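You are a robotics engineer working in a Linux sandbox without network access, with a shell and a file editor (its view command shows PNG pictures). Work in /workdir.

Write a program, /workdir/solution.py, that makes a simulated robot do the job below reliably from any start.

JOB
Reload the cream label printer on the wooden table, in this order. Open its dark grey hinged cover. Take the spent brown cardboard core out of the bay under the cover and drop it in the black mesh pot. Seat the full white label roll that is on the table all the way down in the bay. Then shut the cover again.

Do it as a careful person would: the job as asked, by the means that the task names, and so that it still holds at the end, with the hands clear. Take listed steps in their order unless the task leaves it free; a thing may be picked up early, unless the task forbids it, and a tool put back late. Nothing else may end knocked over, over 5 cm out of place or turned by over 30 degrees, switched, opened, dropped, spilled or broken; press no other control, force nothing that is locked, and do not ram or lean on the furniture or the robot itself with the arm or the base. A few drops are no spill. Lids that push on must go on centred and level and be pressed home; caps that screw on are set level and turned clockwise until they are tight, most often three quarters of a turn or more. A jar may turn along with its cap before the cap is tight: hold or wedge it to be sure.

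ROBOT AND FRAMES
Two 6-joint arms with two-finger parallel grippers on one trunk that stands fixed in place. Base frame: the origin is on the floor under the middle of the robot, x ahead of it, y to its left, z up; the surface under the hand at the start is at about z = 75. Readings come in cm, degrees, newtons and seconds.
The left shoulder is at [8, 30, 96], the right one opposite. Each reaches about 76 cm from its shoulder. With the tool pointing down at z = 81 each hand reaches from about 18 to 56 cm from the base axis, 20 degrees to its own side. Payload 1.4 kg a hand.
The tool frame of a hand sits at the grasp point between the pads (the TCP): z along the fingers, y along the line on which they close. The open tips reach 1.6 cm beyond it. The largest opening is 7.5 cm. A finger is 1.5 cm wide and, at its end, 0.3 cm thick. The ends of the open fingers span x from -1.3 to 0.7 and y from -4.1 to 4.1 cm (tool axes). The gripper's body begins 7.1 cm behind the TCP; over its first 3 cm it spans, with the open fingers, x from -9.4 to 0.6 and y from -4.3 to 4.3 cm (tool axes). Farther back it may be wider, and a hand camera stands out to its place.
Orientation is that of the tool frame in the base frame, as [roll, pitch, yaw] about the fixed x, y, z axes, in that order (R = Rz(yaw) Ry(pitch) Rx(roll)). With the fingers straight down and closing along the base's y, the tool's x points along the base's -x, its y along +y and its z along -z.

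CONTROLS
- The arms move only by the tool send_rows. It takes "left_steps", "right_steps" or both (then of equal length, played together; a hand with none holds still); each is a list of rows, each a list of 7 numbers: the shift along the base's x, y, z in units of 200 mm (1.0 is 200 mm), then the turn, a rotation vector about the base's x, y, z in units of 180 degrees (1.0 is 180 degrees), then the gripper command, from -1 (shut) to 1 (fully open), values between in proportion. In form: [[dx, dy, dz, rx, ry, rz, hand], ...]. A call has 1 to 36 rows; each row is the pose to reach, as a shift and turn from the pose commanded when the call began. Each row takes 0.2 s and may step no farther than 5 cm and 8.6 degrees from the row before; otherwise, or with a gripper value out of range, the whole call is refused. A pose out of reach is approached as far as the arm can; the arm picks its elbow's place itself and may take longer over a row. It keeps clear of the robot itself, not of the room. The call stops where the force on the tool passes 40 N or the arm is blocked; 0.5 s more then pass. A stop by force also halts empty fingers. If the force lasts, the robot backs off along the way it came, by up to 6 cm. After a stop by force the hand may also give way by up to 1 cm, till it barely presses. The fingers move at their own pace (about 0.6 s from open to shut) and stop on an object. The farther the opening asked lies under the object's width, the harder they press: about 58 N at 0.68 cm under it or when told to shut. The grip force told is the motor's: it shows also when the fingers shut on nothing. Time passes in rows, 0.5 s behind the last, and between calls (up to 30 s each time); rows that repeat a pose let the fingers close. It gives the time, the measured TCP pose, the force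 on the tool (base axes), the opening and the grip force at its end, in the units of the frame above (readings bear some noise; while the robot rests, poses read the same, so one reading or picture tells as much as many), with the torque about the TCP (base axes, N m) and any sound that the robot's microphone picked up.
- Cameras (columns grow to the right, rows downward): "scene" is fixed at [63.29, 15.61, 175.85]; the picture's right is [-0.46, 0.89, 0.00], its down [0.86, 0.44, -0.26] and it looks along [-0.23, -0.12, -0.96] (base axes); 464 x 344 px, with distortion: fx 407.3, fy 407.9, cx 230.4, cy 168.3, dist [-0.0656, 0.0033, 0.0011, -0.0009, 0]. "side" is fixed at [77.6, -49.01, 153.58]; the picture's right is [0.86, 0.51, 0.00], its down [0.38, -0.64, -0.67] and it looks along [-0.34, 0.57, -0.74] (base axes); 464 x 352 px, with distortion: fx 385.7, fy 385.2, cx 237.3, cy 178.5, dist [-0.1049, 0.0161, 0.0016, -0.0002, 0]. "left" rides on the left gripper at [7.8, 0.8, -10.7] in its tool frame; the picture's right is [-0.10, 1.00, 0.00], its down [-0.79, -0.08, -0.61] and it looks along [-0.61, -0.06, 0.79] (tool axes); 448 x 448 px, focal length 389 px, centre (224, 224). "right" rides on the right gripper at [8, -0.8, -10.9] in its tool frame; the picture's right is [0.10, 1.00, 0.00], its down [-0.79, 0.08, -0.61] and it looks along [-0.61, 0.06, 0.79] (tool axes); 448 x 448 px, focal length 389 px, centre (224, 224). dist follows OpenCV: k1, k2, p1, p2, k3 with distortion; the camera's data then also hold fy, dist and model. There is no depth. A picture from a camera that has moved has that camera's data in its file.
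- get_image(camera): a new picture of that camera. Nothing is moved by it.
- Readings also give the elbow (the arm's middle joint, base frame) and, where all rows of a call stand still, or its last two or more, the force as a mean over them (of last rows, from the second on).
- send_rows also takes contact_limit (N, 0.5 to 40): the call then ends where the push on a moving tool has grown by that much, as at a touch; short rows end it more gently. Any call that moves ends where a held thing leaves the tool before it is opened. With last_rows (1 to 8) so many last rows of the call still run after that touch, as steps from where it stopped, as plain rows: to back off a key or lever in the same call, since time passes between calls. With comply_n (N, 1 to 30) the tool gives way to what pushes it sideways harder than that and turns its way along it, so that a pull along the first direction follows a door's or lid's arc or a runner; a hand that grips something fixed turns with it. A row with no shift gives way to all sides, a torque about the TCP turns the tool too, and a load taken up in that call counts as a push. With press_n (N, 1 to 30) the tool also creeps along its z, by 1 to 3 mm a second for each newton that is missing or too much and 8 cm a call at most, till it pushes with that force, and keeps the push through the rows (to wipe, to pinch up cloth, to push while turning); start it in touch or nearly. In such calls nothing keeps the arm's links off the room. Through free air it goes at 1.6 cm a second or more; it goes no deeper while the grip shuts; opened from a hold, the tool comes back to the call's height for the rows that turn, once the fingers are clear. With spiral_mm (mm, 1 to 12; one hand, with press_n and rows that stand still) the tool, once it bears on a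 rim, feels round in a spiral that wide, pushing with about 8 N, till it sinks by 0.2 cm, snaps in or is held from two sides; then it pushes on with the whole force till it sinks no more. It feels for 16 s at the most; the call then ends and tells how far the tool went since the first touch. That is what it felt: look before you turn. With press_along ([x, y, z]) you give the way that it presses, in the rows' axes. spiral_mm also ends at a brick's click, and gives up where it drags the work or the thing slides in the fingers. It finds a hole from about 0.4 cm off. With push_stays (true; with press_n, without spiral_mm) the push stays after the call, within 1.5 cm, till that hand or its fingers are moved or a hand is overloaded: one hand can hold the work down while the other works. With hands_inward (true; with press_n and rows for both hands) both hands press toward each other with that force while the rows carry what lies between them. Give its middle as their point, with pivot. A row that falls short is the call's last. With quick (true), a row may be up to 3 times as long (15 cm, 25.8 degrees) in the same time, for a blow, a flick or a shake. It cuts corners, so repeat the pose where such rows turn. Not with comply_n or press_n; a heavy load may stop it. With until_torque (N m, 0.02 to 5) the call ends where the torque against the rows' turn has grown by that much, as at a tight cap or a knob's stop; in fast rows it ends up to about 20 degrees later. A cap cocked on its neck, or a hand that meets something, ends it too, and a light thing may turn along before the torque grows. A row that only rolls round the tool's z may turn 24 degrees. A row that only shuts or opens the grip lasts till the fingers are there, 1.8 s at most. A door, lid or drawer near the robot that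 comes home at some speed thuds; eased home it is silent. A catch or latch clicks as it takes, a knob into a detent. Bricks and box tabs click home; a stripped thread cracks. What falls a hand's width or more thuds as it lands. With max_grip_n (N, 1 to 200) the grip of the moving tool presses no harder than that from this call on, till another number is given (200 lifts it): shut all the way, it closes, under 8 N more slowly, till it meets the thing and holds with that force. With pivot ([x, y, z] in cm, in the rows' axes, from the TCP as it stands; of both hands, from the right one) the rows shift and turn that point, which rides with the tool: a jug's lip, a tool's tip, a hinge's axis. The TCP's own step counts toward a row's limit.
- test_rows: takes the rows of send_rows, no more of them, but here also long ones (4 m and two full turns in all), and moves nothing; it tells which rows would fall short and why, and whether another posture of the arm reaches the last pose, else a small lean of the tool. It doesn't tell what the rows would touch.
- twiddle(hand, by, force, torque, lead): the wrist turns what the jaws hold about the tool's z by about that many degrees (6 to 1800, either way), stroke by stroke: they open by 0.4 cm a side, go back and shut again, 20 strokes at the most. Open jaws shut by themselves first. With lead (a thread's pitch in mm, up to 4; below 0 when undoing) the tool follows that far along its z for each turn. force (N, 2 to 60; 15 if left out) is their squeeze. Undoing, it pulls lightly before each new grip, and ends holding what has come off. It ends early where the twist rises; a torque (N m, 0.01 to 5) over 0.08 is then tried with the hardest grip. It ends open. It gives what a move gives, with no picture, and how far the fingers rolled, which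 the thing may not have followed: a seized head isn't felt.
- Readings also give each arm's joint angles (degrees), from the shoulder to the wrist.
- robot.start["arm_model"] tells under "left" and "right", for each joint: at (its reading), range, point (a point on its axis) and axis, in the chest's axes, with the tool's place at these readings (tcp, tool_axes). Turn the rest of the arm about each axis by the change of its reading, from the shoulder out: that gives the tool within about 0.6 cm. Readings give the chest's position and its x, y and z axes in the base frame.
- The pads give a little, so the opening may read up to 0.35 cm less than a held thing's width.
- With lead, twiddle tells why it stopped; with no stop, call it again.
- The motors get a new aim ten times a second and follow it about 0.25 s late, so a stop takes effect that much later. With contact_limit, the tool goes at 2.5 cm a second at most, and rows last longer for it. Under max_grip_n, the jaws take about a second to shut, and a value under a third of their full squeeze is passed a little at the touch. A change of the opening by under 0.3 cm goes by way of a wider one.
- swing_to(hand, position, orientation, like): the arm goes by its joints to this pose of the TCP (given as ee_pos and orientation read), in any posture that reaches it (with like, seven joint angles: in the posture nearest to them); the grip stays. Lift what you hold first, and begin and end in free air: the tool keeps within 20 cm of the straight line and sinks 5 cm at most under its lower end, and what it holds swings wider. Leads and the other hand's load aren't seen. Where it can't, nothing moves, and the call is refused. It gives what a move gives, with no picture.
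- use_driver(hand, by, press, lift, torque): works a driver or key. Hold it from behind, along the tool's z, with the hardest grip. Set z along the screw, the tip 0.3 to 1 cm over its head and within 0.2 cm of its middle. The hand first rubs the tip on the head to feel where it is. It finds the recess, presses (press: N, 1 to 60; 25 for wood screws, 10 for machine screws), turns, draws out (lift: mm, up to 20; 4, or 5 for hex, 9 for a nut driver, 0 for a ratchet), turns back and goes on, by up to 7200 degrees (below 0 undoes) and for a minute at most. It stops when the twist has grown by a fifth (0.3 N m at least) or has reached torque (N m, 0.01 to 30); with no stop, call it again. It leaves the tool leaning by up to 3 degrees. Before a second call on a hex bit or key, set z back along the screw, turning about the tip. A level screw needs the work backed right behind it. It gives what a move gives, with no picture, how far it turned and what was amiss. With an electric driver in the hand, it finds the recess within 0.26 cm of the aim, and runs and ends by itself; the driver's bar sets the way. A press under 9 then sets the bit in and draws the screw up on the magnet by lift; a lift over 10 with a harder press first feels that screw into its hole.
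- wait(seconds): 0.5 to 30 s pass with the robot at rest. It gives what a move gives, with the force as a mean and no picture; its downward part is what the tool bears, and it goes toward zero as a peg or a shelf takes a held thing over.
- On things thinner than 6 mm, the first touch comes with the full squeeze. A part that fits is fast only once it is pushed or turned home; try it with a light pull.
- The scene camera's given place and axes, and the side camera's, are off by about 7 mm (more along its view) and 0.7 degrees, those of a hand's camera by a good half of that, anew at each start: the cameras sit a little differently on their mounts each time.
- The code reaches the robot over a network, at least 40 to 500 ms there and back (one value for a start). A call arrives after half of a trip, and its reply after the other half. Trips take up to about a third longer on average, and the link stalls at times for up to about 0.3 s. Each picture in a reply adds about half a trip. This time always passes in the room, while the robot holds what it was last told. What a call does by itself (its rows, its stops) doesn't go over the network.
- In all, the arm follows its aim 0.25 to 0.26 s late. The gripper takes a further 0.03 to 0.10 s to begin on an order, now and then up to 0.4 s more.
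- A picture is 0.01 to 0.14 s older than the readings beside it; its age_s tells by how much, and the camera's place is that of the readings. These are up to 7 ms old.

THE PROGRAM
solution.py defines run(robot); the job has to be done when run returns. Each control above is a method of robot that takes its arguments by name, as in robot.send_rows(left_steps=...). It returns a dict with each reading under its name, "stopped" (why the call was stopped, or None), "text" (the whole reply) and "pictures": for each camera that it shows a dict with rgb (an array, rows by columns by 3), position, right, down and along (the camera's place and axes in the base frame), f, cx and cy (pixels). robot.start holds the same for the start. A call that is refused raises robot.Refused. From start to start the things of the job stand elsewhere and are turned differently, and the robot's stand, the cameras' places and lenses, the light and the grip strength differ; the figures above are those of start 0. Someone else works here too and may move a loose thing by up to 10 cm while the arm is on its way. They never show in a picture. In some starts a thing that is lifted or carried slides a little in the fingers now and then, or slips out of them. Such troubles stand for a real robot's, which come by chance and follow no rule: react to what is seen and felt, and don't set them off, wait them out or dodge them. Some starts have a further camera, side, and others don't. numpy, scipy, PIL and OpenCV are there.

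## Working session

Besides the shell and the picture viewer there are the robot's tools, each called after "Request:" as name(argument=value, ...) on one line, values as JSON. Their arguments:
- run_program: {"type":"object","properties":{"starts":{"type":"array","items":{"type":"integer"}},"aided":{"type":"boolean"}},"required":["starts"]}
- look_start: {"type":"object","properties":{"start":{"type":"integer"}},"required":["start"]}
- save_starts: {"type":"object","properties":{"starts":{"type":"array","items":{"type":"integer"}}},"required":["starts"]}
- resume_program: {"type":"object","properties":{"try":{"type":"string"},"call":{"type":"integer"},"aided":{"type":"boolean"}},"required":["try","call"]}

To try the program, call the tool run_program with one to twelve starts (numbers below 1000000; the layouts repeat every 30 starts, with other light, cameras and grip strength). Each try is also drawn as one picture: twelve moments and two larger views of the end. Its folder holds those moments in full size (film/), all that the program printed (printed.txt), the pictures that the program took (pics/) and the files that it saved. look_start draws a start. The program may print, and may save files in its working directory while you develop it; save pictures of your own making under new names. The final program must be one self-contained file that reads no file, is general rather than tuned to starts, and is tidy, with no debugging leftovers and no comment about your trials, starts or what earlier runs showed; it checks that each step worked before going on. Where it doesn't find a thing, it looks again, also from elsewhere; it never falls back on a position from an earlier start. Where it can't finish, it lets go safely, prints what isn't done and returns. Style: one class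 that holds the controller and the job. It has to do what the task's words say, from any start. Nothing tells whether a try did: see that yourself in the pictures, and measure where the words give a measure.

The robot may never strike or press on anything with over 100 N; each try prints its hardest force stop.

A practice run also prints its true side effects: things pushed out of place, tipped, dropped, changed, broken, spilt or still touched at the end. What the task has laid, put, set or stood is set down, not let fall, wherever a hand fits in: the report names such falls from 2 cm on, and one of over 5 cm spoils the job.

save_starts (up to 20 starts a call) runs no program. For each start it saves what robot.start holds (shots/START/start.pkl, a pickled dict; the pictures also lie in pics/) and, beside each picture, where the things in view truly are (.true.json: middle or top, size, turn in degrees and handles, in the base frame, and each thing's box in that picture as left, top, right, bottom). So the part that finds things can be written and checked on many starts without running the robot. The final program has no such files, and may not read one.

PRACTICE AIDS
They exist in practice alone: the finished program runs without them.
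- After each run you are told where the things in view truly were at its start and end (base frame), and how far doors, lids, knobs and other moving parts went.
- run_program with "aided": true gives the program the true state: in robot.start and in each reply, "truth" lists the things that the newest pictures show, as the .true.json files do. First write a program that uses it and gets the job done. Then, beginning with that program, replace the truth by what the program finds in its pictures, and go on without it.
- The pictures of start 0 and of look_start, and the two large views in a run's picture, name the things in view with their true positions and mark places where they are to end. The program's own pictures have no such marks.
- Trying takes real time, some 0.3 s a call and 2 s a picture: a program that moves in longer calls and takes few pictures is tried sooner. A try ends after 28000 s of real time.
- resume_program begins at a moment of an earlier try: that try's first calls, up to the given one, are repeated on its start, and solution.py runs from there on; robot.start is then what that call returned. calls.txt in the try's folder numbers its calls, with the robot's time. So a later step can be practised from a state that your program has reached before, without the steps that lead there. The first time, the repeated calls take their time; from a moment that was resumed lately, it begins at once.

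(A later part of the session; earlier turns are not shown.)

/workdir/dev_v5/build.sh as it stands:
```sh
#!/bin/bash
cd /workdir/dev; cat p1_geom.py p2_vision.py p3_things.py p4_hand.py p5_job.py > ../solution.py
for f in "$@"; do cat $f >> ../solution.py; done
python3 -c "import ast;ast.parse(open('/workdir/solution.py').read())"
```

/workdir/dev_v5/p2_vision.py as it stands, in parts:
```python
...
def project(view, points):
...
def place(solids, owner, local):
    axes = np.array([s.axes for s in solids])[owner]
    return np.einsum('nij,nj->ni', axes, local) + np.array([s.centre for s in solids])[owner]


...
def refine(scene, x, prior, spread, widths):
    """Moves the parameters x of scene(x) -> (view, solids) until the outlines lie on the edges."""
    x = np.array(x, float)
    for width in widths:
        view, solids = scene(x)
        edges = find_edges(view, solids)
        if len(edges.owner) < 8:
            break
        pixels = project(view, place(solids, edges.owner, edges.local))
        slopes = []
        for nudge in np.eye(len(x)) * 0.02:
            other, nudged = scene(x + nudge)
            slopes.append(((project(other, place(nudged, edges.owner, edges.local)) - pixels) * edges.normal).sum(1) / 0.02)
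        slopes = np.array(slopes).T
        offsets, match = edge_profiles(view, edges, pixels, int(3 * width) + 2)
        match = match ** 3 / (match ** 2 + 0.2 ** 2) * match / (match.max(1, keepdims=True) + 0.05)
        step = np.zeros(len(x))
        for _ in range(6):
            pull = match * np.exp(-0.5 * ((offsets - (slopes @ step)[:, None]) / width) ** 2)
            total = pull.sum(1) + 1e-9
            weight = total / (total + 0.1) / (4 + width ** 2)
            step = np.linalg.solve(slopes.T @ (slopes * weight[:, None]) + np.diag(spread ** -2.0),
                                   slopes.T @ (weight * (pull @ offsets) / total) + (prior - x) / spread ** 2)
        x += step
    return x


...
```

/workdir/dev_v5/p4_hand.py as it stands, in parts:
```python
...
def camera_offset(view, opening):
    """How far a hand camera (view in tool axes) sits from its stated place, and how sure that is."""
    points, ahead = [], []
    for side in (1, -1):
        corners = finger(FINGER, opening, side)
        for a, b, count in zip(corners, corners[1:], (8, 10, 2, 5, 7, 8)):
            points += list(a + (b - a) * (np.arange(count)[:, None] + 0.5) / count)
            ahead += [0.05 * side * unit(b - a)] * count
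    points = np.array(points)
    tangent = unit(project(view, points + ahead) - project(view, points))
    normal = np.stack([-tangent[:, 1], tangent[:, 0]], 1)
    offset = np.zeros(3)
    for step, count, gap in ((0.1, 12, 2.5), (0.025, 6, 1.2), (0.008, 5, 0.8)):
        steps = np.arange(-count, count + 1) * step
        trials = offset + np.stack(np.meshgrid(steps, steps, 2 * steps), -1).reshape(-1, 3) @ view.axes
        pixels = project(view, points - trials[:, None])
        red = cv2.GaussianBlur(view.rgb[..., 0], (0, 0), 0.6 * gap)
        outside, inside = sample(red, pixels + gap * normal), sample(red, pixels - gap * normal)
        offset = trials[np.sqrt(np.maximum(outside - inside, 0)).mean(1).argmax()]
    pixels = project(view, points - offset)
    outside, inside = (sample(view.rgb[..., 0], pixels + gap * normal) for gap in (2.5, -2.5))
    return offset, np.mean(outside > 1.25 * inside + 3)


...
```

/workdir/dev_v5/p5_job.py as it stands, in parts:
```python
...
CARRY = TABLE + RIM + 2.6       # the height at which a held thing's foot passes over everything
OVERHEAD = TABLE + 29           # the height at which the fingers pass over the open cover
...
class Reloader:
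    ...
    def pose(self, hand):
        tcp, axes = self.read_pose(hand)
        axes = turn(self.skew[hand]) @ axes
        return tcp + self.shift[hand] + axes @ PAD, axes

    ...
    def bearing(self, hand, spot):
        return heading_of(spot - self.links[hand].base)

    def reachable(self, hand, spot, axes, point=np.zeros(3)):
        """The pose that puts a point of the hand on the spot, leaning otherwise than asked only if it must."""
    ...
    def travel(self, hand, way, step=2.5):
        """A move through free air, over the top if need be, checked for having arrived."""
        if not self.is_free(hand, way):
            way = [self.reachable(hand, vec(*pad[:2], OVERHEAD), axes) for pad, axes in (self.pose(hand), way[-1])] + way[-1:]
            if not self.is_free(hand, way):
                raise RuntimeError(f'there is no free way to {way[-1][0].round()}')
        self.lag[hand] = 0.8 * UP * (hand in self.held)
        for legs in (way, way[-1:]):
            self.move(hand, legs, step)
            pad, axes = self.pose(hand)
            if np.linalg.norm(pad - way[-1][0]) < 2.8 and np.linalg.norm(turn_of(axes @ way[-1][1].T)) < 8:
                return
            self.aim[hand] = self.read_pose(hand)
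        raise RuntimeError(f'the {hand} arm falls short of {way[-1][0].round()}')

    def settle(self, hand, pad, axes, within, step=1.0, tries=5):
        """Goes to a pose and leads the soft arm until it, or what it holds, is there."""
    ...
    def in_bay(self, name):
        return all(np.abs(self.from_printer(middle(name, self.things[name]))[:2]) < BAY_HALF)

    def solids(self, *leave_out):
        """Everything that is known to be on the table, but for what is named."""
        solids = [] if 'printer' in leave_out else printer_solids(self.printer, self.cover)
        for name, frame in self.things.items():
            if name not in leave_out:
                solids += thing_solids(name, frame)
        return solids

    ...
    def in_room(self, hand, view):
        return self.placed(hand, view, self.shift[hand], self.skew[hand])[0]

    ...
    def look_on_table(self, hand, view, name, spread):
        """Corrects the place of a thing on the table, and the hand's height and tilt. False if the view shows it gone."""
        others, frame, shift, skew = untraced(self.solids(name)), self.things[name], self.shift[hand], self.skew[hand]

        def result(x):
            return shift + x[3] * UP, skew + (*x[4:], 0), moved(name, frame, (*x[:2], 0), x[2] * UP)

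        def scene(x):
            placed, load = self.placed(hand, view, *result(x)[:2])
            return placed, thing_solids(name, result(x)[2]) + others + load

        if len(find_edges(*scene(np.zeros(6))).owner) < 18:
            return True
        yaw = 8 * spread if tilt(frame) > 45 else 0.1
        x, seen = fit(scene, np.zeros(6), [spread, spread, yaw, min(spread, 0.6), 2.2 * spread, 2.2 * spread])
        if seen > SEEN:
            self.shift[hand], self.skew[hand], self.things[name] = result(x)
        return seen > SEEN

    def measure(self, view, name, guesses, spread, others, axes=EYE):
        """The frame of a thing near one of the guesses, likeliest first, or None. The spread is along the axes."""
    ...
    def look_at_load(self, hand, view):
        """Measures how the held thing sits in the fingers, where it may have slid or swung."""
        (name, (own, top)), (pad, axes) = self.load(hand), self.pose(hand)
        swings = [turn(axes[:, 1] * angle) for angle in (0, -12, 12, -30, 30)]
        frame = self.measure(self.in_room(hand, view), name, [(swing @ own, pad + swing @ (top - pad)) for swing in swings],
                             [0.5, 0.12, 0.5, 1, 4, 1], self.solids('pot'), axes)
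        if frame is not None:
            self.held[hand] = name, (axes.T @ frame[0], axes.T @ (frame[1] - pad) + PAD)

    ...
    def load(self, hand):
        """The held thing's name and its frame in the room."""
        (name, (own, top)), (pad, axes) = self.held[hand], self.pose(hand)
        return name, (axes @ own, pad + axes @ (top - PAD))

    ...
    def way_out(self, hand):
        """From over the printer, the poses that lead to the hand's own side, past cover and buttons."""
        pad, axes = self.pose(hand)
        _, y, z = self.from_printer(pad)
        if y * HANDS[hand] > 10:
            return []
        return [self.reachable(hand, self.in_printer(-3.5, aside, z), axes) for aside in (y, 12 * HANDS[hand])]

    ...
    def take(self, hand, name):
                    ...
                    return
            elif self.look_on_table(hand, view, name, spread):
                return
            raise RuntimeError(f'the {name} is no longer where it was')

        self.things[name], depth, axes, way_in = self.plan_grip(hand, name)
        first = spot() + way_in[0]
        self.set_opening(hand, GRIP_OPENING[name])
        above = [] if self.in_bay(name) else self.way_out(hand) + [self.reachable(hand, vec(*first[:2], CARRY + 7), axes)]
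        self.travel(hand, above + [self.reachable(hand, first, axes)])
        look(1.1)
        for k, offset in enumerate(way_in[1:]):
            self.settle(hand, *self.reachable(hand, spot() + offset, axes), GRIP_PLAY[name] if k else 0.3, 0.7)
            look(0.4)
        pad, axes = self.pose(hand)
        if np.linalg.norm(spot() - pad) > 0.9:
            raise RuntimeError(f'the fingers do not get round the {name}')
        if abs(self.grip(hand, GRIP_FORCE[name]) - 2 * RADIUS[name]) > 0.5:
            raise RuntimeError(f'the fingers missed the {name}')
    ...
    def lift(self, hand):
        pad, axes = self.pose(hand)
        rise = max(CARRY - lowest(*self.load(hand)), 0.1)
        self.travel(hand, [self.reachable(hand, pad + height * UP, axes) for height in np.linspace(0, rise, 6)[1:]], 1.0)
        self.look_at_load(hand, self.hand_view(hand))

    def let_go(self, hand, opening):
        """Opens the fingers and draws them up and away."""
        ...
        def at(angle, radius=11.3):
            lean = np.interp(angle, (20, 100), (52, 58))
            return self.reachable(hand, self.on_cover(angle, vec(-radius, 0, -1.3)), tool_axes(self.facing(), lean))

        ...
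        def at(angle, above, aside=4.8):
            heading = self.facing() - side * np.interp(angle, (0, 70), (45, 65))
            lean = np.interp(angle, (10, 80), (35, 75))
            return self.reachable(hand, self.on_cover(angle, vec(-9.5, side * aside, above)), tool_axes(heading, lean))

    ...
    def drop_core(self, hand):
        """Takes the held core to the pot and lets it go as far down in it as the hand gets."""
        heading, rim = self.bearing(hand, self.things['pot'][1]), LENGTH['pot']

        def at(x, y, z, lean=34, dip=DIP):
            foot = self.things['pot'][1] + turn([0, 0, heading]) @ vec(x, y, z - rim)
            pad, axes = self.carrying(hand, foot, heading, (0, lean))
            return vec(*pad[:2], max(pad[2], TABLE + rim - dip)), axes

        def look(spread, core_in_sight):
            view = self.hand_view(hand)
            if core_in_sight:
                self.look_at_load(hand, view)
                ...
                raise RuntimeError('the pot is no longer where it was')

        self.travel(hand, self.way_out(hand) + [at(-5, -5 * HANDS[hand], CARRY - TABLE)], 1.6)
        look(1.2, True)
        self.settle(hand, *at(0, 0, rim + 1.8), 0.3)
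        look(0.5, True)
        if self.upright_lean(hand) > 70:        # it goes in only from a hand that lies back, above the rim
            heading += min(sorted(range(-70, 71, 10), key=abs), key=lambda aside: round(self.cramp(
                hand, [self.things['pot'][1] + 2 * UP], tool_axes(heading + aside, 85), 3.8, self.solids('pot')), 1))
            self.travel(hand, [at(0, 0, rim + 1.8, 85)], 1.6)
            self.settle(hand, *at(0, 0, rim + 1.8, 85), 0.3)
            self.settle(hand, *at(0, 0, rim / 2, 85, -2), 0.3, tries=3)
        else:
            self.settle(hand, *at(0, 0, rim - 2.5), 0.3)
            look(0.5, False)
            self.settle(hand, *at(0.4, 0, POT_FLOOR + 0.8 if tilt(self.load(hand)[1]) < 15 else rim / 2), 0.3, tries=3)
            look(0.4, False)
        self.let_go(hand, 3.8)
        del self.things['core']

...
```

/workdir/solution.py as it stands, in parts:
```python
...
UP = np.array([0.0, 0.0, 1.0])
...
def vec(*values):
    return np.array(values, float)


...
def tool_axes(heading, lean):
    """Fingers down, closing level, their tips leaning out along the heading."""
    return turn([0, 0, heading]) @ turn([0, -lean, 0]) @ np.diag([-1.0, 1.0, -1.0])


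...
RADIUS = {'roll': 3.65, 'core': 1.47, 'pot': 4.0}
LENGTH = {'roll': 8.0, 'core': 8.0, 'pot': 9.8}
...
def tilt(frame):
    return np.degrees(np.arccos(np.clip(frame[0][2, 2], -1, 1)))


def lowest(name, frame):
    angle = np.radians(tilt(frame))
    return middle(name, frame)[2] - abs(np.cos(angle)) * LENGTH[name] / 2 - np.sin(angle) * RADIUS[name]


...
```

```bash
cd /workdir/dev; python3 - <<'EOF'
def sub(path, old, new):
    s = open(path).read()
    assert s.count(old) == 1, (path, old, s.count(old))
    open(path, 'w').write(s.replace(old, new))

sub('p4_hand.py', "trials = offset + np.stack(", "offsets = offset + np.stack(")
sub('p4_hand.py', "points - trials[:, None]", "points - offsets[:, None]")
sub('p4_hand.py', "offset = trials[np", "offset = offsets[np")
sub('p2_vision.py', """            slopes.append(((project(other, place(nudged, edges.owner, edges.local)) - pixels) * edges.normal).sum(1) / 0.02)
""", """            shifted = project(other, place(nudged, edges.owner, edges.local)) - pixels
            slopes.append((shifted * edges.normal).sum(1) / 0.02)
""")
sub('p5_job.py', """            way = [self.reachable(hand, vec(*pad[:2], OVERHEAD), axes) for pad, axes in (self.pose(hand), way[-1])] + way[-1:]
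""", """            ends = self.pose(hand), way[-1]
            way = [self.reachable(hand, vec(*pad[:2], OVERHEAD), axes) for pad, axes in ends] + way[-1:]
""")
sub('p5_job.py', '''"""Corrects the place of a thing on the table, and the hand's height and tilt. False if the view shows it gone."""''',
    '''"""Corrects the place of a thing on the table, and the hand's height and tilt. False if it is gone."""''')
sub('p5_job.py', """        frame = self.measure(self.in_room(hand, view), name, [(swing @ own, pad + swing @ (top - pad)) for swing in swings],
                             [0.5, 0.12, 0.5, 1, 4, 1], self.solids('pot'), axes)
""", """        guesses = [(swing @ own, pad + swing @ (top - pad)) for swing in swings]
        frame = self.measure(self.in_room(hand, view), name, guesses, [0.5, 0.12, 0.5, 1, 4, 1],
                             self.solids('pot'), axes)
""")
sub('p5_job.py', """        above = [] if self.in_bay(name) else self.way_out(hand) + [self.reachable(hand, vec(*first[:2], CARRY + 7), axes)]
        self.travel(hand, above + [self.reachable(hand, first, axes)])
""", """        way = [self.reachable(hand, first, axes)]
        if not self.in_bay(name):
            way = self.way_out(hand) + [self.reachable(hand, vec(*first[:2], CARRY + 7), axes)] + way
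        self.travel(hand, way)
""")
sub('p5_job.py', """        rise = max(CARRY - lowest(*self.load(hand)), 0.1)
        self.travel(hand, [self.reachable(hand, pad + height * UP, axes) for height in np.linspace(0, rise, 6)[1:]], 1.0)
""", """        heights = np.linspace(0, max(CARRY - lowest(*self.load(hand)), 0.1), 6)[1:]
        self.travel(hand, [self.reachable(hand, pad + height * UP, axes) for height in heights], 1.0)
""")
sub('p5_job.py', """        heading, rim = self.bearing(hand, self.things['pot'][1]), LENGTH['pot']
""", """        heading, rim = self.bearing(hand, self.things['pot'][1]), LENGTH['pot']
        laid_back, opening = 85, 2 * RADIUS['core'] + 0.86
""")
sub('p5_job.py', """tool_axes(heading + aside, 85), 3.8, self.solids('pot')), 1))
            self.travel(hand, [at(0, 0, rim + 1.8, 85)], 1.6)
            self.settle(hand, *at(0, 0, rim + 1.8, 85), 0.3)
            self.settle(hand, *at(0, 0, rim / 2, 85, -2), 0.3, tries=3)
""", """tool_axes(heading + aside, laid_back), opening,
                self.solids('pot')), 1))
            self.travel(hand, [at(0, 0, rim + 1.8, laid_back)], 1.6)
            self.settle(hand, *at(0, 0, rim + 1.8, laid_back), 0.3)
            self.settle(hand, *at(0, 0, rim / 2, laid_back, -2), 0.3, tries=3)
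""")
sub('p5_job.py', "self.let_go(hand, 3.8)", "self.let_go(hand, opening)")
sub('p5_job.py', "laid_back, opening = 85, 2 * RADIUS['core'] + 0.86", "laid_back, opening = 85, 3.8")
EOF
./build.sh; awk 'length>120 {print FILENAME": "FNR": "length}' ../solution.py; python3 -m pyflakes ../solution.py 2>&1 | head; grep -n -i -E "trial|start [0-9]|debug|earlier|open\(|pickle|truth" ../solution.py; wc -l ../solution.py; mkdir -p ../dev_v6 && cp p*.py ../solution.py ../dev_v6/
python3 - <<'EOF'
import random
random.seed(20251223)
out=[]
for lay in range(30):
    out.append(random.randrange(7000,33000)*30+lay)
print([(s,s%30) for s in out])
EOF
```

```text
python3.13: No module named pyflakes
1184:    def push_cover_open(self, hand):
1207:            self.push_cover_open(hand)
1407 ../solution.py
[(523920, 0), (893461, 1), (879212, 2), (235113, 3), (334024, 4), (902255, 5), (592266, 6), (317917, 7), (328028, 8), (571749, 9), (781810, 10), (950711, 11), (841092, 12), (980593, 13), (871814, 14), (287565, 15), (965626, 16), (390827, 17), (854748, 18), (703849, 19), (598190, 20), (623601, 21), (716122, 22), (922643, 23), (422484, 24), (504145, 25), (343136, 26), (962697, 27), (540028, 28), (598979, 29)]
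```

Request:
run_program(starts=[922643,422484,504145,343136,962697,540028,598979,523920,893461,879212,235113,334024])

```text
start 922643: the program ran to its end; ended at 211 s after 124 calls; force stops 0; side effects: none; picture: runs/027_start922643/film.png
truly, at the start (base frame, cm): label printer lid middle [58.1, 3.0, 85.9], turned to -0.0 degrees (shut 0.0, open 105.0); pen pot middle [57.9, -17.9, 79.9], turned -172.0 degrees; label roll middle [46.9, 18.9, 79.0], turned -20.0 degrees; packing tape roll middle [54.9, 41.1, 81.0], turned -89.0 degrees; print button middle [48.4, 7.2, 85.6], slid to -0.0 (shut 0.0, open 0.3); printer power switch middle [48.4, -1.4, 85.6], turned to 12.0 degrees (shut -12.0, open 12.0); label printer middle [50.2, 3.0, 80.2], turned -90.0 degrees; label printer cord middle [73.3, -9.9, 78.5]
truly, at the end (base frame, cm): label printer lid middle [58.1, 3.0, 85.9], turned to -0.0 degrees (shut 0.0, open 105.0); spent label core middle [58.0, -18.1, 79.4], turned -125.0 degrees; pen pot middle [57.9, -17.9, 79.9], turned -172.0 degrees; label roll middle [58.4, 2.9, 81.0], turned -50.0 degrees; packing tape roll middle [54.9, 41.1, 81.0], turned -89.0 degrees
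truly, parts that move: label printer lid turns from 0 (shut) to 105 (open) degrees: -0 at the start, -0 to 104.1 on the way, -0 at the end; print button slides from 0 (shut) to 3 (open) mm: -0 at the start, -0 to -0 on the way, -0 at the end; printer power switch turns from -12 (shut) to 12 (open) degrees: 12 at the start, 12 to 12 on the way, 12 at the end; gashed adapter box lid turns from 0 (shut) to 170 (open) degrees: -0 at the start, -0 to -0 on the way, -0 at the end; flat adapter box lid turns from 0 (shut) to 170 (open) degrees: -0 at the start, -0 to -0 on the way, -0 at the end; long box lid turns from 0 (shut) to 170 (open) degrees: -0 at the start, -0 to -0 on the way, -0 at the end
The core is in the pot, the roll is seated and the cover is shut.

start 422484: the program ran to its end; ended at 205 s after 118 calls; force stops 0; side effects: none; picture: runs/027_start422484/film.png
truly, at the start (base frame, cm): label printer lid middle [48.1, 8.0, 85.9], turned to -0.0 degrees (shut 0.0, open 105.0); pen pot middle [46.7, -23.7, 79.9], turned -150.0 degrees; label roll middle [38.9, 30.0, 79.0], turned -22.0 degrees; print button middle [38.4, 12.2, 85.6], slid to -0.0 (shut 0.0, open 0.3); packing tape roll middle [44.9, 46.1, 81.0], turned -89.0 degrees; label printer middle [40.2, 8.0, 80.2], turned -90.0 degrees; printer power switch middle [38.4, 3.6, 85.6], turned to 12.0 degrees (shut -12.0, open 12.0); label printer cord middle [63.3, -4.9, 78.5]; gashed adapter box lid middle [78.6, 24.9, 79.8], turned to -0.0 degrees (shut 0.0, open 170.0); flat adapter box lid middle [78.7, 36.6, 79.8], turned to -0.0 degrees (shut 0.0, open 170.0); gashed adapter box middle [78.6, 24.5, 77.4], turned -92.0 degrees; flat adapter box middle [78.7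, 36.2, 77.4], turned -92.0 degrees; long box lid middle [79.6, 50.4, 82.9], turned to -0.0 degrees (shut 0.0, open 170.0)
truly, at the end (base frame, cm): label printer lid middle [48.1, 8.0, 85.9], turned to -0.0 degrees (shut 0.0, open 105.0); spent label core middle [47.3, -23.6, 79.4], turned -130.0 degrees; pen pot middle [46.7, -23.7, 79.9], turned -150.0 degrees; label roll middle [48.2, 7.9, 81.0], turned -86.0 degrees; packing tape roll middle [44.9, 46.1, 81.0], turned -89.0 degrees; print button middle [38.4, 12.2, 85.6], slid to -0.0 (shut 0.0, open 0.3)
truly, parts that move: label printer lid turns from 0 (shut) to 105 (open) degrees: -0 at the start, -0 to 105 on the way, -0 at the end; print button slides from 0 (shut) to 3 (open) mm: -0 at the start, -0 to -0 on the way, -0 at the end; printer power switch turns from -12 (shut) to 12 (open) degrees: 12 at the start, 12 to 12 on the way, 12 at the end; gashed adapter box lid turns from 0 (shut) to 170 (open) degrees: -0 at the start, -0 to -0 on the way, -0 at the end; flat adapter box lid turns from 0 (shut) to 170 (open) degrees: -0 at the start, -0 to -0 on the way, -0 at the end; long box lid turns from 0 (shut) to 170 (open) degrees: -0 at the start, -0 to -0 on the way, -0 at the end
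The core is in the pot, the roll is seated and the cover is shut.

start 504145: the program ran to its end; ended at 219 s after 133 calls; force stops 0; side effects: none; picture: runs/027_start504145/film.png
truly, at the start (base frame, cm): label printer lid middle [53.1, 3.0, 85.9], turned to -0.0 degrees (shut 0.0, open 105.0); pen pot middle [45.3, -11.0, 79.9], turned 6.0 degrees; label roll middle [43.1, 17.7, 79.0], turned 11.0 degrees; packing tape roll middle [49.9, 41.1, 81.0], turned -89.0 degrees; print button middle [43.4, 7.2, 85.6], slid to -0.0 (shut 0.0, open 0.3); printer power switch middle [43.4, -1.4, 85.6], turned to 12.0 degrees (shut -12.0, open 12.0); label printer middle [45.2, 3.0, 80.2], turned -90.0 degrees; label printer cord middle [68.3, -9.9, 78.5]
truly, at the end (base frame, cm): label printer lid middle [53.7, 3.4, 85.9], turned to -0.0 degrees (shut 0.0, open 105.0); spent label core middle [45.9, -10.8, 79.4], turned -99.0 degrees; pen pot middle [45.3, -11.0, 79.9], turned 6.0 degrees; label roll middle [52.2, 3.6, 81.0], turned -20.0 degrees; packing tape roll middle [49.9, 41.1, 81.0], turned -89.0 degrees
truly, parts that move: label printer lid turns from 0 (shut) to 105 (open) degrees: -0 at the start, -0 to 105 on the way, -0 at the end; print button slides from 0 (shut) to 3 (open) mm: -0 at the start, -0 to -0 on the way, -0 at the end; printer power switch turns from -12 (shut) to 12 (open) degrees: 12 at the start, 12 to 12 on the way, 12 at the end; gashed adapter box lid turns from 0 (shut) to 170 (open) degrees: -0 at the start, -0 to -0 on the way, -0 at the end; flat adapter box lid turns from 0 (shut) to 170 (open) degrees: -0 at the start, -0 to -0 on the way, -0 at the end; long box lid turns from 0 (shut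) to 170 (open) degrees: -0 at the start, -0 to -0 on the way, -0 at the end
The core is in the pot, the roll is seated and the cover is shut.

start 343136: the program ran to its end; ended at 264 s after 123 calls; force stops 0; side effects: none; picture: runs/027_start343136/film.png
truly, at the start (base frame, cm): label printer lid middle [53.1, 8.0, 85.9], turned to -0.0 degrees (shut 0.0, open 105.0); pen pot middle [43.3, -12.3, 79.9], turned 177.0 degrees; label roll middle [54.8, 29.0, 79.0], turned 25.0 degrees; print button middle [43.4, 12.2, 85.6], slid to -0.0 (shut 0.0, open 0.3); packing tape roll middle [49.9, 46.1, 81.0], turned -89.0 degrees; label printer middle [45.2, 8.0, 80.2], turned -90.0 degrees; printer power switch middle [43.4, 3.6, 85.6], turned to 12.0 degrees (shut -12.0, open 12.0); label printer cord middle [68.3, -4.9, 78.5]
truly, at the end (base frame, cm): label printer lid middle [53.1, 8.0, 85.9], turned to -0.0 degrees (shut 0.0, open 105.0); spent label core middle [43.6, -12.5, 79.4], turned -108.0 degrees; pen pot middle [43.3, -12.4, 79.9], turned 177.0 degrees; label roll middle [52.9, 8.2, 81.0], turned -30.0 degrees; packing tape roll middle [49.9, 46.1, 81.0], turned -89.0 degrees; print button middle [43.4, 12.2, 85.6], slid to -0.0 (shut 0.0, open 0.3)
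truly, parts that move: label printer lid turns from 0 (shut) to 105 (open) degrees: -0 at the start, -0 to 102.4 on the way, -0 at the end; print button slides from 0 (shut) to 3 (open) mm: -0 at the start, -0 to -0 on the way, -0 at the end; printer power switch turns from -12 (shut) to 12 (open) degrees: 12 at the start, 12 to 12 on the way, 12 at the end; gashed adapter box lid turns from 0 (shut) to 170 (open) degrees: -0 at the start, -0 to -0 on the way, -0 at the end; flat adapter box lid turns from 0 (shut) to 170 (open) degrees: -0 at the start, -0 to -0 on the way, -0 at the end; long box lid turns from 0 (shut) to 170 (open) degrees: -0 at the start, -0 to -0 on the way, -0 at the end
The core is in the pot, the roll is seated and the cover is shut.

start 962697: the program ran to its end; ended at 266 s after 123 calls; force stops 0; side effects: none; picture: runs/027_start962697/film.png
truly, at the start (base frame, cm): label printer lid middle [53.1, 8.0, 85.9], turned to -0.0 degrees (shut 0.0, open 105.0); pen pot middle [56.2, -17.7, 79.9], turned 173.0 degrees; label roll middle [46.7, 29.7, 79.0], turned 78.0 degrees; print button middle [43.4, 12.2, 85.6], slid to -0.0 (shut 0.0, open 0.3); packing tape roll middle [49.9, 46.1, 81.0], turned -89.0 degrees; label printer middle [45.2, 8.0, 80.2], turned -90.0 degrees; printer power switch middle [43.4, 3.6, 85.6], turned to 12.0 degrees (shut -12.0, open 12.0); label printer cord middle [68.3, -4.9, 78.5]; gashed adapter box lid middle [83.6, 24.9, 79.8], turned to -0.0 degrees (shut 0.0, open 170.0)
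truly, at the end (base frame, cm): label printer lid middle [53.1, 8.0, 85.9], turned to -0.0 degrees (shut 0.0, open 105.0); spent label core middle [56.4, -17.8, 79.4], turned -124.0 degrees; pen pot middle [56.2, -17.7, 79.9], turned 173.0 degrees; label roll middle [53.3, 7.9, 81.0], turned 27.0 degrees; packing tape roll middle [49.9, 46.1, 81.0], turned -89.0 degrees; free end of the full spare tape roll middle [32.4, 89.0, 98.4], turned to 0.0 degrees (shut -10.0, open 178.0); print button middle [43.4, 12.2, 85.6], slid to -0.0 (shut 0.0, open 0.3)
truly, parts that move: label printer lid turns from 0 (shut) to 105 (open) degrees: -0 at the start, -0 to 101.9 on the way, -0 at the end; print button slides from 0 (shut) to 3 (open) mm: -0 at the start, -0 to -0 on the way, -0 at the end; printer power switch turns from -12 (shut) to 12 (open) degrees: 12 at the start, 12 to 12 on the way, 12 at the end; gashed adapter box lid turns from 0 (shut) to 170 (open) degrees: -0 at the start, -0 to -0 on the way, -0 at the end; free end of the full spare tape roll turns from -10 (shut) to 178 (open) degrees: 0 at the start, 0 to 0 on the way, 0 at the end; flat adapter box lid turns from 0 (shut) to 170 (open) degrees: -0 at the start, -0 to -0 on the way, -0 at the end; long box lid turns from 0 (shut) to 170 (open) degrees: -0 at the start, -0 to -0 on the way, -0 at the end
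The core is in the pot, the roll is seated and the cover is shut.

start 540028: the program ran to its end; ended at 208 s after 126 calls; force stops 0; side effects: none; picture: runs/027_start540028/film.png
truly, at the start (base frame, cm): label printer lid middle [53.1, -2.0, 85.9], turned to -0.0 degrees (shut 0.0, open 105.0); pen pot middle [53.6, -28.3, 79.9], turned 142.0 degrees; label roll middle [43.1, 13.9, 79.0], turned -52.0 degrees; packing tape roll middle [49.9, 36.1, 81.0], turned -89.0 degrees; free end of the packing tape roll middle [49.8, 42.0, 79.1], turned to 0.0 degrees (shut -10.0, open 178.0); printer power switch middle [43.4, -6.4, 85.6], turned to 12.0 degrees (shut -12.0, open 12.0); print button middle [43.4, 2.2, 85.6], slid to -0.0 (shut 0.0, open 0.3); label printer middle [45.2, -2.0, 80.2], turned -90.0 degrees; label printer cord middle [68.3, -14.9, 78.5]; small flat box lid middle [76.3, 53.1, 78.4], turned to -0.0 degrees (shut 0.0, open 170.0); flat adapter box lid middle [83.7, 26.6, 79.8], turned to -0.0 degrees (shut 0.0, open 170.0)
truly, at the end (base frame, cm): label printer lid middle [53.1, -2.0, 85.9], turned to -0.0 degrees (shut 0.0, open 105.0); spent label core middle [54.4, -28.4, 79.4], turned -113.0 degrees; pen pot middle [53.6, -28.3, 79.9], turned 142.0 degrees; label roll middle [53.2, -1.8, 81.0], turned -92.0 degrees; packing tape roll middle [49.9, 36.1, 81.0], turned -89.0 degrees; free end of the full spare tape roll middle [32.4, 79.0, 98.4], turned to 0.0 degrees (shut -10.0, open 178.0); full spare tape roll middle [31.0, 85.0, 98.4], turned -90.0 degrees; twelve volt two amp adapter box middle [10.0, 86.0, 98.4], turned -87.0 degrees; twelve volt two amp adapter box lid middle [10.0, 86.4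, 100.8], turned to -0.0 degrees (shut 0.0, open 170.0)
truly, parts that move: label printer lid turns from 0 (shut) to 105 (open) degrees: -0 at the start, -0 to 102.9 on the way, -0 at the end; free end of the packing tape roll turns from -10 (shut) to 178 (open) degrees: 0 at the start, 0 to 0 on the way, 0 at the end; printer power switch turns from -12 (shut) to 12 (open) degrees: 12 at the start, 12 to 12 on the way, 12 at the end; print button slides from 0 (shut) to 3 (open) mm: -0 at the start, -0 to -0 on the way, -0 at the end; small flat box lid turns from 0 (shut) to 170 (open) degrees: -0 at the start, -0 to -0 on the way, -0 at the end; flat adapter box lid turns from 0 (shut) to 170 (open) degrees: -0 at the start, -0 to -0 on the way, -0 at the end; free end of the full spare tape roll turns from -10 (shut) to 178 (open) degrees: 0 at the start, 0 to 0 on the way, 0 at the end; twelve volt two amp adapter box lid turns from 0 (shut) to 170 (open) degrees: -0 at the start, -0 to -0 on the way, -0 at the end
The core is in the pot, the roll is seated and the cover is shut.

start 598979: the program ran to its end; ended at 230 s after 128 calls; force stops 0; side effects: none; picture: runs/027_start598979/film.png
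truly, at the start (base frame, cm): label printer lid middle [58.1, -2.0, 85.9], turned to -0.0 degrees (shut 0.0, open 105.0); pen pot middle [47.8, -29.4, 79.9], turned 131.0 degrees; label roll middle [45.2, 15.5, 79.0], turned -126.0 degrees; packing tape roll middle [54.9, 36.1, 81.0], turned -89.0 degrees; printer power switch middle [48.4, -6.4, 85.6], turned to 12.0 degrees (shut -12.0, open 12.0); print button middle [48.4, 2.2, 85.6], slid to -0.0 (shut 0.0, open 0.3); label printer middle [50.2, -2.0, 80.2], turned -90.0 degrees; label printer cord middle [73.3, -14.9, 78.5]
truly, at the end (base frame, cm): label printer lid middle [58.1, -2.0, 85.9], turned to -0.0 degrees (shut 0.0, open 105.0); spent label core middle [48.3, -29.5, 79.4], turned -111.0 degrees; pen pot middle [47.8, -29.4, 79.9], turned 131.0 degrees; label roll middle [58.2, -2.1, 81.0], turned -153.0 degrees; free end of the full spare tape roll middle [37.4, 79.0, 98.4], turned to 0.0 degrees (shut -10.0, open 178.0); packing tape roll middle [54.9, 36.1, 81.0], turned -89.0 degrees; twelve volt two amp adapter box middle [15.0, 86.0, 98.4], turned -87.0 degrees; twelve volt two amp adapter box lid middle [15.0, 86.4, 100.8], turned to -0.0 degrees (shut 0.0, open 170.0); full spare tape roll middle [36.0, 85.0, 98.4], turned -90.0 degrees
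truly, parts that move: label printer lid turns from 0 (shut) to 105 (open) degrees: -0 at the start, -0 to 102.9 on the way, -0 at the end; printer power switch turns from -12 (shut) to 12 (open) degrees: 12 at the start, 12 to 12 on the way, 12 at the end; print button slides from 0 (shut) to 3 (open) mm: -0 at the start, -0 to -0 on the way, -0 at the end; free end of the full spare tape roll turns from -10 (shut) to 178 (open) degrees: 0 at the start, 0 to 0 on the way, 0 at the end; twelve volt two amp adapter box lid turns from 0 (shut) to 170 (open) degrees: -0 at the start, -0 to -0 on the way, -0 at the end; gashed adapter box lid turns from 0 (shut) to 170 (open) degrees: -0 at the start, -0 to -0 on the way, -0 at the end; flat adapter box lid turns from 0 (shut) to 170 (open) degrees: -0 at the start, -0 to -0 on the way, -0 at the end; long box lid turns from 0 (shut) to 170 (open) degrees: -0 at the start, -0 to -0 on the way, -0 at the end
The core is in the pot, the roll is seated and the cover is shut.

start 523920: the program ran to its end; ended at 202 s after 120 calls; force stops 0; side effects: none; picture: runs/027_start523920/film.png
truly, at the start (base frame, cm): label printer lid middle [53.1, 3.0, 85.9], turned to -0.0 degrees (shut 0.0, open 105.0); pen pot middle [41.7, -26.8, 79.9], turned 41.0 degrees; label roll middle [58.2, 28.6, 79.0], turned -86.0 degrees; packing tape roll middle [49.9, 41.1, 81.0], turned -89.0 degrees; print button middle [43.4, 7.2, 85.6], slid to -0.0 (shut 0.0, open 0.3); printer power switch middle [43.4, -1.4, 85.6], turned to 12.0 degrees (shut -12.0, open 12.0); label printer middle [45.2, 3.0, 80.2], turned -90.0 degrees; label printer cord middle [68.3, -9.9, 78.5]; flat adapter box lid middle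 [83.7, 31.6, 79.8], turned to -0.0 degrees (shut 0.0, open 170.0)
truly, at the end (base frame, cm): label printer lid middle [53.1, 3.0, 85.9], turned to -0.0 degrees (shut 0.0, open 105.0); spent label core middle [42.1, -26.9, 79.4], turned -124.0 degrees; pen pot middle [41.7, -26.8, 79.9], turned 41.0 degrees; label roll middle [53.0, 3.2, 81.0], turned 176.0 degrees; packing tape roll middle [49.9, 41.1, 81.0], turned -89.0 degrees
truly, parts that move: label printer lid turns from 0 (shut) to 105 (open) degrees: -0 at the start, -0 to 102.4 on the way, -0 at the end; print button slides from 0 (shut) to 3 (open) mm: -0 at the start, -0 to -0 on the way, -0 at the end; printer power switch turns from -12 (shut) to 12 (open) degrees: 12 at the start, 12 to 12 on the way, 12 at the end; flat adapter box lid turns from 0 (shut) to 170 (open) degrees: -0 at the start, -0 to -0 on the way, -0 at the end; gashed adapter box lid turns from 0 (shut) to 170 (open) degrees: -0 at the start, -0 to -0 on the way, -0 at the end; long box lid turns from 0 (shut) to 170 (open) degrees: -0 at the start, -0 to -0 on the way, -0 at the end; small flat box lid turns from 0 (shut) to 170 (open) degrees: -0 at the start, -0 to -0 on the way, -0 at the end
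The core is in the pot, the roll is seated and the cover is shut.

start 893461: the program ran to its end; ended at 230 s after 121 calls; force stops 0; side effects: none; picture: runs/027_start893461/film.png
truly, at the start (base frame, cm): label printer lid middle [53.1, 8.0, 85.9], turned to -0.0 degrees (shut 0.0, open 105.0); pen pot middle [58.0, -11.6, 79.9], turned 152.0 degrees; label roll middle [41.2, 36.8, 79.0], turned 7.0 degrees; print button middle [43.4, 12.2, 85.6], slid to -0.0 (shut 0.0, open 0.3); packing tape roll middle [49.9, 46.1, 81.0], turned -89.0 degrees; label printer middle [45.2, 8.0, 80.2], turned -90.0 degrees; printer power switch middle [43.4, 3.6, 85.6], turned to 12.0 degrees (shut -12.0, open 12.0); label printer cord middle [68.3, -4.9, 78.5]; gashed adapter box lid middle [83.6, 24.9, 79.8], turned to -0.0 degrees (shut 0.0, open 170.0)
truly, at the end (base frame, cm): label printer lid middle [53.1, 8.0, 85.9], turned to -0.0 degrees (shut 0.0, open 105.0); spent label core middle [58.4, -11.6, 79.4], turned -125.0 degrees; pen pot middle [58.0, -11.6, 79.9], turned 152.0 degrees; label roll middle [53.3, 8.0, 81.0], turned -60.0 degrees; packing tape roll middle [49.9, 46.1, 81.0], turned -89.0 degrees; print button middle [43.4, 12.2, 85.6], slid to -0.0 (shut 0.0, open 0.3)
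truly, parts that move: label printer lid turns from 0 (shut) to 105 (open) degrees: -0 at the start, -0 to 103.8 on the way, -0 at the end; print button slides from 0 (shut) to 3 (open) mm: -0 at the start, -0 to -0 on the way, -0 at the end; printer power switch turns from -12 (shut) to 12 (open) degrees: 12 at the start, 12 to 12 on the way, 12 at the end; gashed adapter box lid turns from 0 (shut) to 170 (open) degrees: -0 at the start, -0 to -0 on the way, -0 at the end; flat adapter box lid turns from 0 (shut) to 170 (open) degrees: -0 at the start, -0 to -0 on the way, -0 at the end; free end of the packing tape roll turns from -10 (shut) to 178 (open) degrees: 0 at the start, 0 to 0 on the way, 0 at the end; small flat box lid turns from 0 (shut) to 170 (open) degrees: -0 at the start, -0 to -0 on the way, -0 at the end; long box lid turns from 0 (shut) to 170 (open) degrees: -0 at the start, -0 to -0 on the way, -0 at the end
The core is in the pot, the roll is seated and the cover is shut.

start 879212: the program ran to its end; ended at 236 s after 134 calls; force stops 0; side effects: none; picture: runs/027_start879212/film.png
truly, at the start (base frame, cm): label printer lid middle [53.1, 3.0, 85.9], turned to -0.0 degrees (shut 0.0, open 105.0); pen pot middle [44.3, -11.7, 79.9], turned 15.0 degrees; label roll middle [57.4, 24.1, 79.0], turned 8.0 degrees; packing tape roll middle [49.9, 41.1, 81.0], turned -89.0 degrees; print button middle [43.4, 7.2, 85.6], slid to -0.0 (shut 0.0, open 0.3); printer power switch middle [43.4, -1.4, 85.6], turned to 12.0 degrees (shut -12.0, open 12.0); label printer middle [45.2, 3.0, 80.2], turned -90.0 degrees; label printer cord middle [68.3, -9.9, 78.5]; flat adapter box lid middle [83.7, 31.6, 79.8],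 turned to -0.0 degrees (shut 0.0, open 170.0)
truly, at the end (base frame, cm): label printer lid middle [53.1, 3.0, 85.9], turned to -0.0 degrees (shut 0.0, open 105.0); spent label core middle [44.8, -11.6, 79.4], turned -107.0 degrees; pen pot middle [44.3, -11.7, 79.9], turned 15.0 degrees; label roll middle [53.1, 3.1, 81.0], turned -47.0 degrees; packing tape roll middle [49.9, 41.1, 81.0], turned -89.0 degrees
truly, parts that move: label printer lid turns from 0 (shut) to 105 (open) degrees: -0 at the start, -0 to 101.6 on the way, -0 at the end; print button slides from 0 (shut) to 3 (open) mm: -0 at the start, -0 to -0 on the way, -0 at the end; printer power switch turns from -12 (shut) to 12 (open) degrees: 12 at the start, 12 to 12 on the way, 12 at the end; flat adapter box lid turns from 0 (shut) to 170 (open) degrees: -0 at the start, -0 to -0 on the way, -0 at the end; gashed adapter box lid turns from 0 (shut) to 170 (open) degrees: -0 at the start, -0 to -0 on the way, -0 at the end; long box lid turns from 0 (shut) to 170 (open) degrees: -0 at the start, -0 to -0 on the way, -0 at the end
The core is in the pot, the roll is seated and the cover is shut.

start 235113: the program ran to its end; ended at 250 s after 120 calls; force stops 0; side effects: none; picture: runs/027_start235113/film.png
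truly, at the start (base frame, cm): label printer lid middle [53.1, 3.0, 85.9], turned to -0.0 degrees (shut 0.0, open 105.0); pen pot middle [53.3, -22.6, 79.9], turned 20.0 degrees; label roll middle [40.5, 23.1, 79.0], turned -159.0 degrees; packing tape roll middle [49.9, 41.1, 81.0], turned -89.0 degrees; print button middle [43.4, 7.2, 85.6], slid to -0.0 (shut 0.0, open 0.3); label printer middle [45.2, 3.0, 80.2], turned -90.0 degrees; printer power switch middle [43.4, -1.4, 85.6], turned to 12.0 degrees (shut -12.0, open 12.0); label printer cord middle [68.3, -9.9, 78.5]; flat adapter box lid middle [83.7, 31.6, 79.8], turned to -0.0 degrees (shut 0.0, open 170.0)
truly, at the end (base frame, cm): label printer lid middle [53.1, 3.0, 85.9], turned to -0.0 degrees (shut 0.0, open 105.0); spent label core middle [53.9, -22.6, 79.4], turned -116.0 degrees; pen pot middle [53.3, -22.6, 79.9], turned 20.0 degrees; label roll middle [53.4, 2.8, 81.0], turned 146.0 degrees; packing tape roll middle [49.9, 41.1, 81.0], turned -89.0 degrees
truly, parts that move: label printer lid turns from 0 (shut) to 105 (open) degrees: -0 at the start, -0 to 105 on the way, -0 at the end; print button slides from 0 (shut) to 3 (open) mm: -0 at the start, -0 to -0 on the way, -0 at the end; printer power switch turns from -12 (shut) to 12 (open) degrees: 12 at the start, 12 to 12 on the way, 12 at the end; flat adapter box lid turns from 0 (shut) to 170 (open) degrees: -0 at the start, -0 to -0 on the way, -0 at the end; gashed adapter box lid turns from 0 (shut) to 170 (open) degrees: -0 at the start, -0 to -0 on the way, -0 at the end; long box lid turns from 0 (shut) to 170 (open) degrees: -0 at the start, -0 to -0 on the way, -0 at the end
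The core is in the pot, the roll is seated and the cover is shut.

start 334024: the program ran to its end; ended at 203 s after 118 calls; force stops 0; side effects: none; picture: runs/027_start334024/film.png
truly, at the start (base frame, cm): label printer lid middle [48.1, 3.0, 85.9], turned to -0.0 degrees (shut 0.0, open 105.0); pen pot middle [45.0, -15.5, 79.9], turned 17.0 degrees; label roll middle [38.8, 28.8, 79.0], turned -156.0 degrees; packing tape roll middle [44.9, 41.1, 81.0], turned -89.0 degrees; print button middle [38.4, 7.2, 85.6], slid to -0.0 (shut 0.0, open 0.3); printer power switch middle [38.4, -1.4, 85.6], turned to 12.0 degrees (shut -12.0, open 12.0); label printer middle [40.2, 3.0, 80.2], turned -90.0 degrees; label printer cord middle [63.3, -9.9, 78.5]; flat adapter box lid middle [78.7, 31.6, 79.8], turned to -0.0 degrees (shut 0.0, open 170.0); flat adapter box middle [78.7, 31.2, 77.4], turned -92.0 degrees; gashed adapter box lid middle [78.6, 19.9, 79.8], turned to -0.0 degrees (shut 0.0, open 170.0); gashed adapter box middle [78.6, 19.5, 77.4], turned -92.0 degrees; long box lid middle [79.6, 45.4, 82.9], turned to -0.0 degrees (shut 0.0, open 170.0); small flat box lid middle [71.3, 58.1, 78.4], turned to -0.0 degrees (shut 0.0, open 170.0); label printer plug middle [74.7, -4.9, 77.1], turned -86.0 degrees; small flat box middle [71.7, 58.1, 76.7], turned -90.0 degrees
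truly, at the end (base frame, cm): label printer lid middle [48.1, 3.1, 85.9], turned to -0.0 degrees (shut 0.0, open 105.0); spent label core middle [45.6, -15.4, 79.4], turned -88.0 degrees; pen pot middle [45.0, -15.5, 79.9], turned 17.0 degrees; label roll middle [48.1, 3.0, 81.0], turned 153.0 degrees; packing tape roll middle [44.9, 41.1, 81.0], turned -89.0 degrees; free end of the full spare tape roll middle [27.4, 84.0, 98.4], turned to 0.0 degrees (shut -10.0, open 178.0); full spare tape roll middle [26.0, 90.0, 98.4], turned -90.0 degrees
truly, parts that move: label printer lid turns from 0 (shut) to 105 (open) degrees: -0 at the start, -0 to 101.2 on the way, -0 at the end; print button slides from 0 (shut) to 3 (open) mm: -0 at the start, -0 to -0 on the way, -0 at the end; printer power switch turns from -12 (shut) to 12 (open) degrees: 12 at the start, 12 to 12 on the way, 12 at the end; flat adapter box lid turns from 0 (shut) to 170 (open) degrees: -0 at the start, -0 to -0 on the way, -0 at the end; gashed adapter box lid turns from 0 (shut) to 170 (open) degrees: -0 at the start, -0 to -0 on the way, -0 at the end; long box lid turns from 0 (shut) to 170 (open) degrees: -0 at the start, -0 to -0 on the way, -0 at the end; small flat box lid turns from 0 (shut) to 170 (open) degrees: -0 at the start, -0 to -0 on the way, -0 at the end; free end of the full spare tape roll turns from -10 (shut) to 178 (open) degrees: 0 at the start, 0 to 0 on the way, 0 at the end
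The core is in the pot, the roll is seated and the cover is shut.
```

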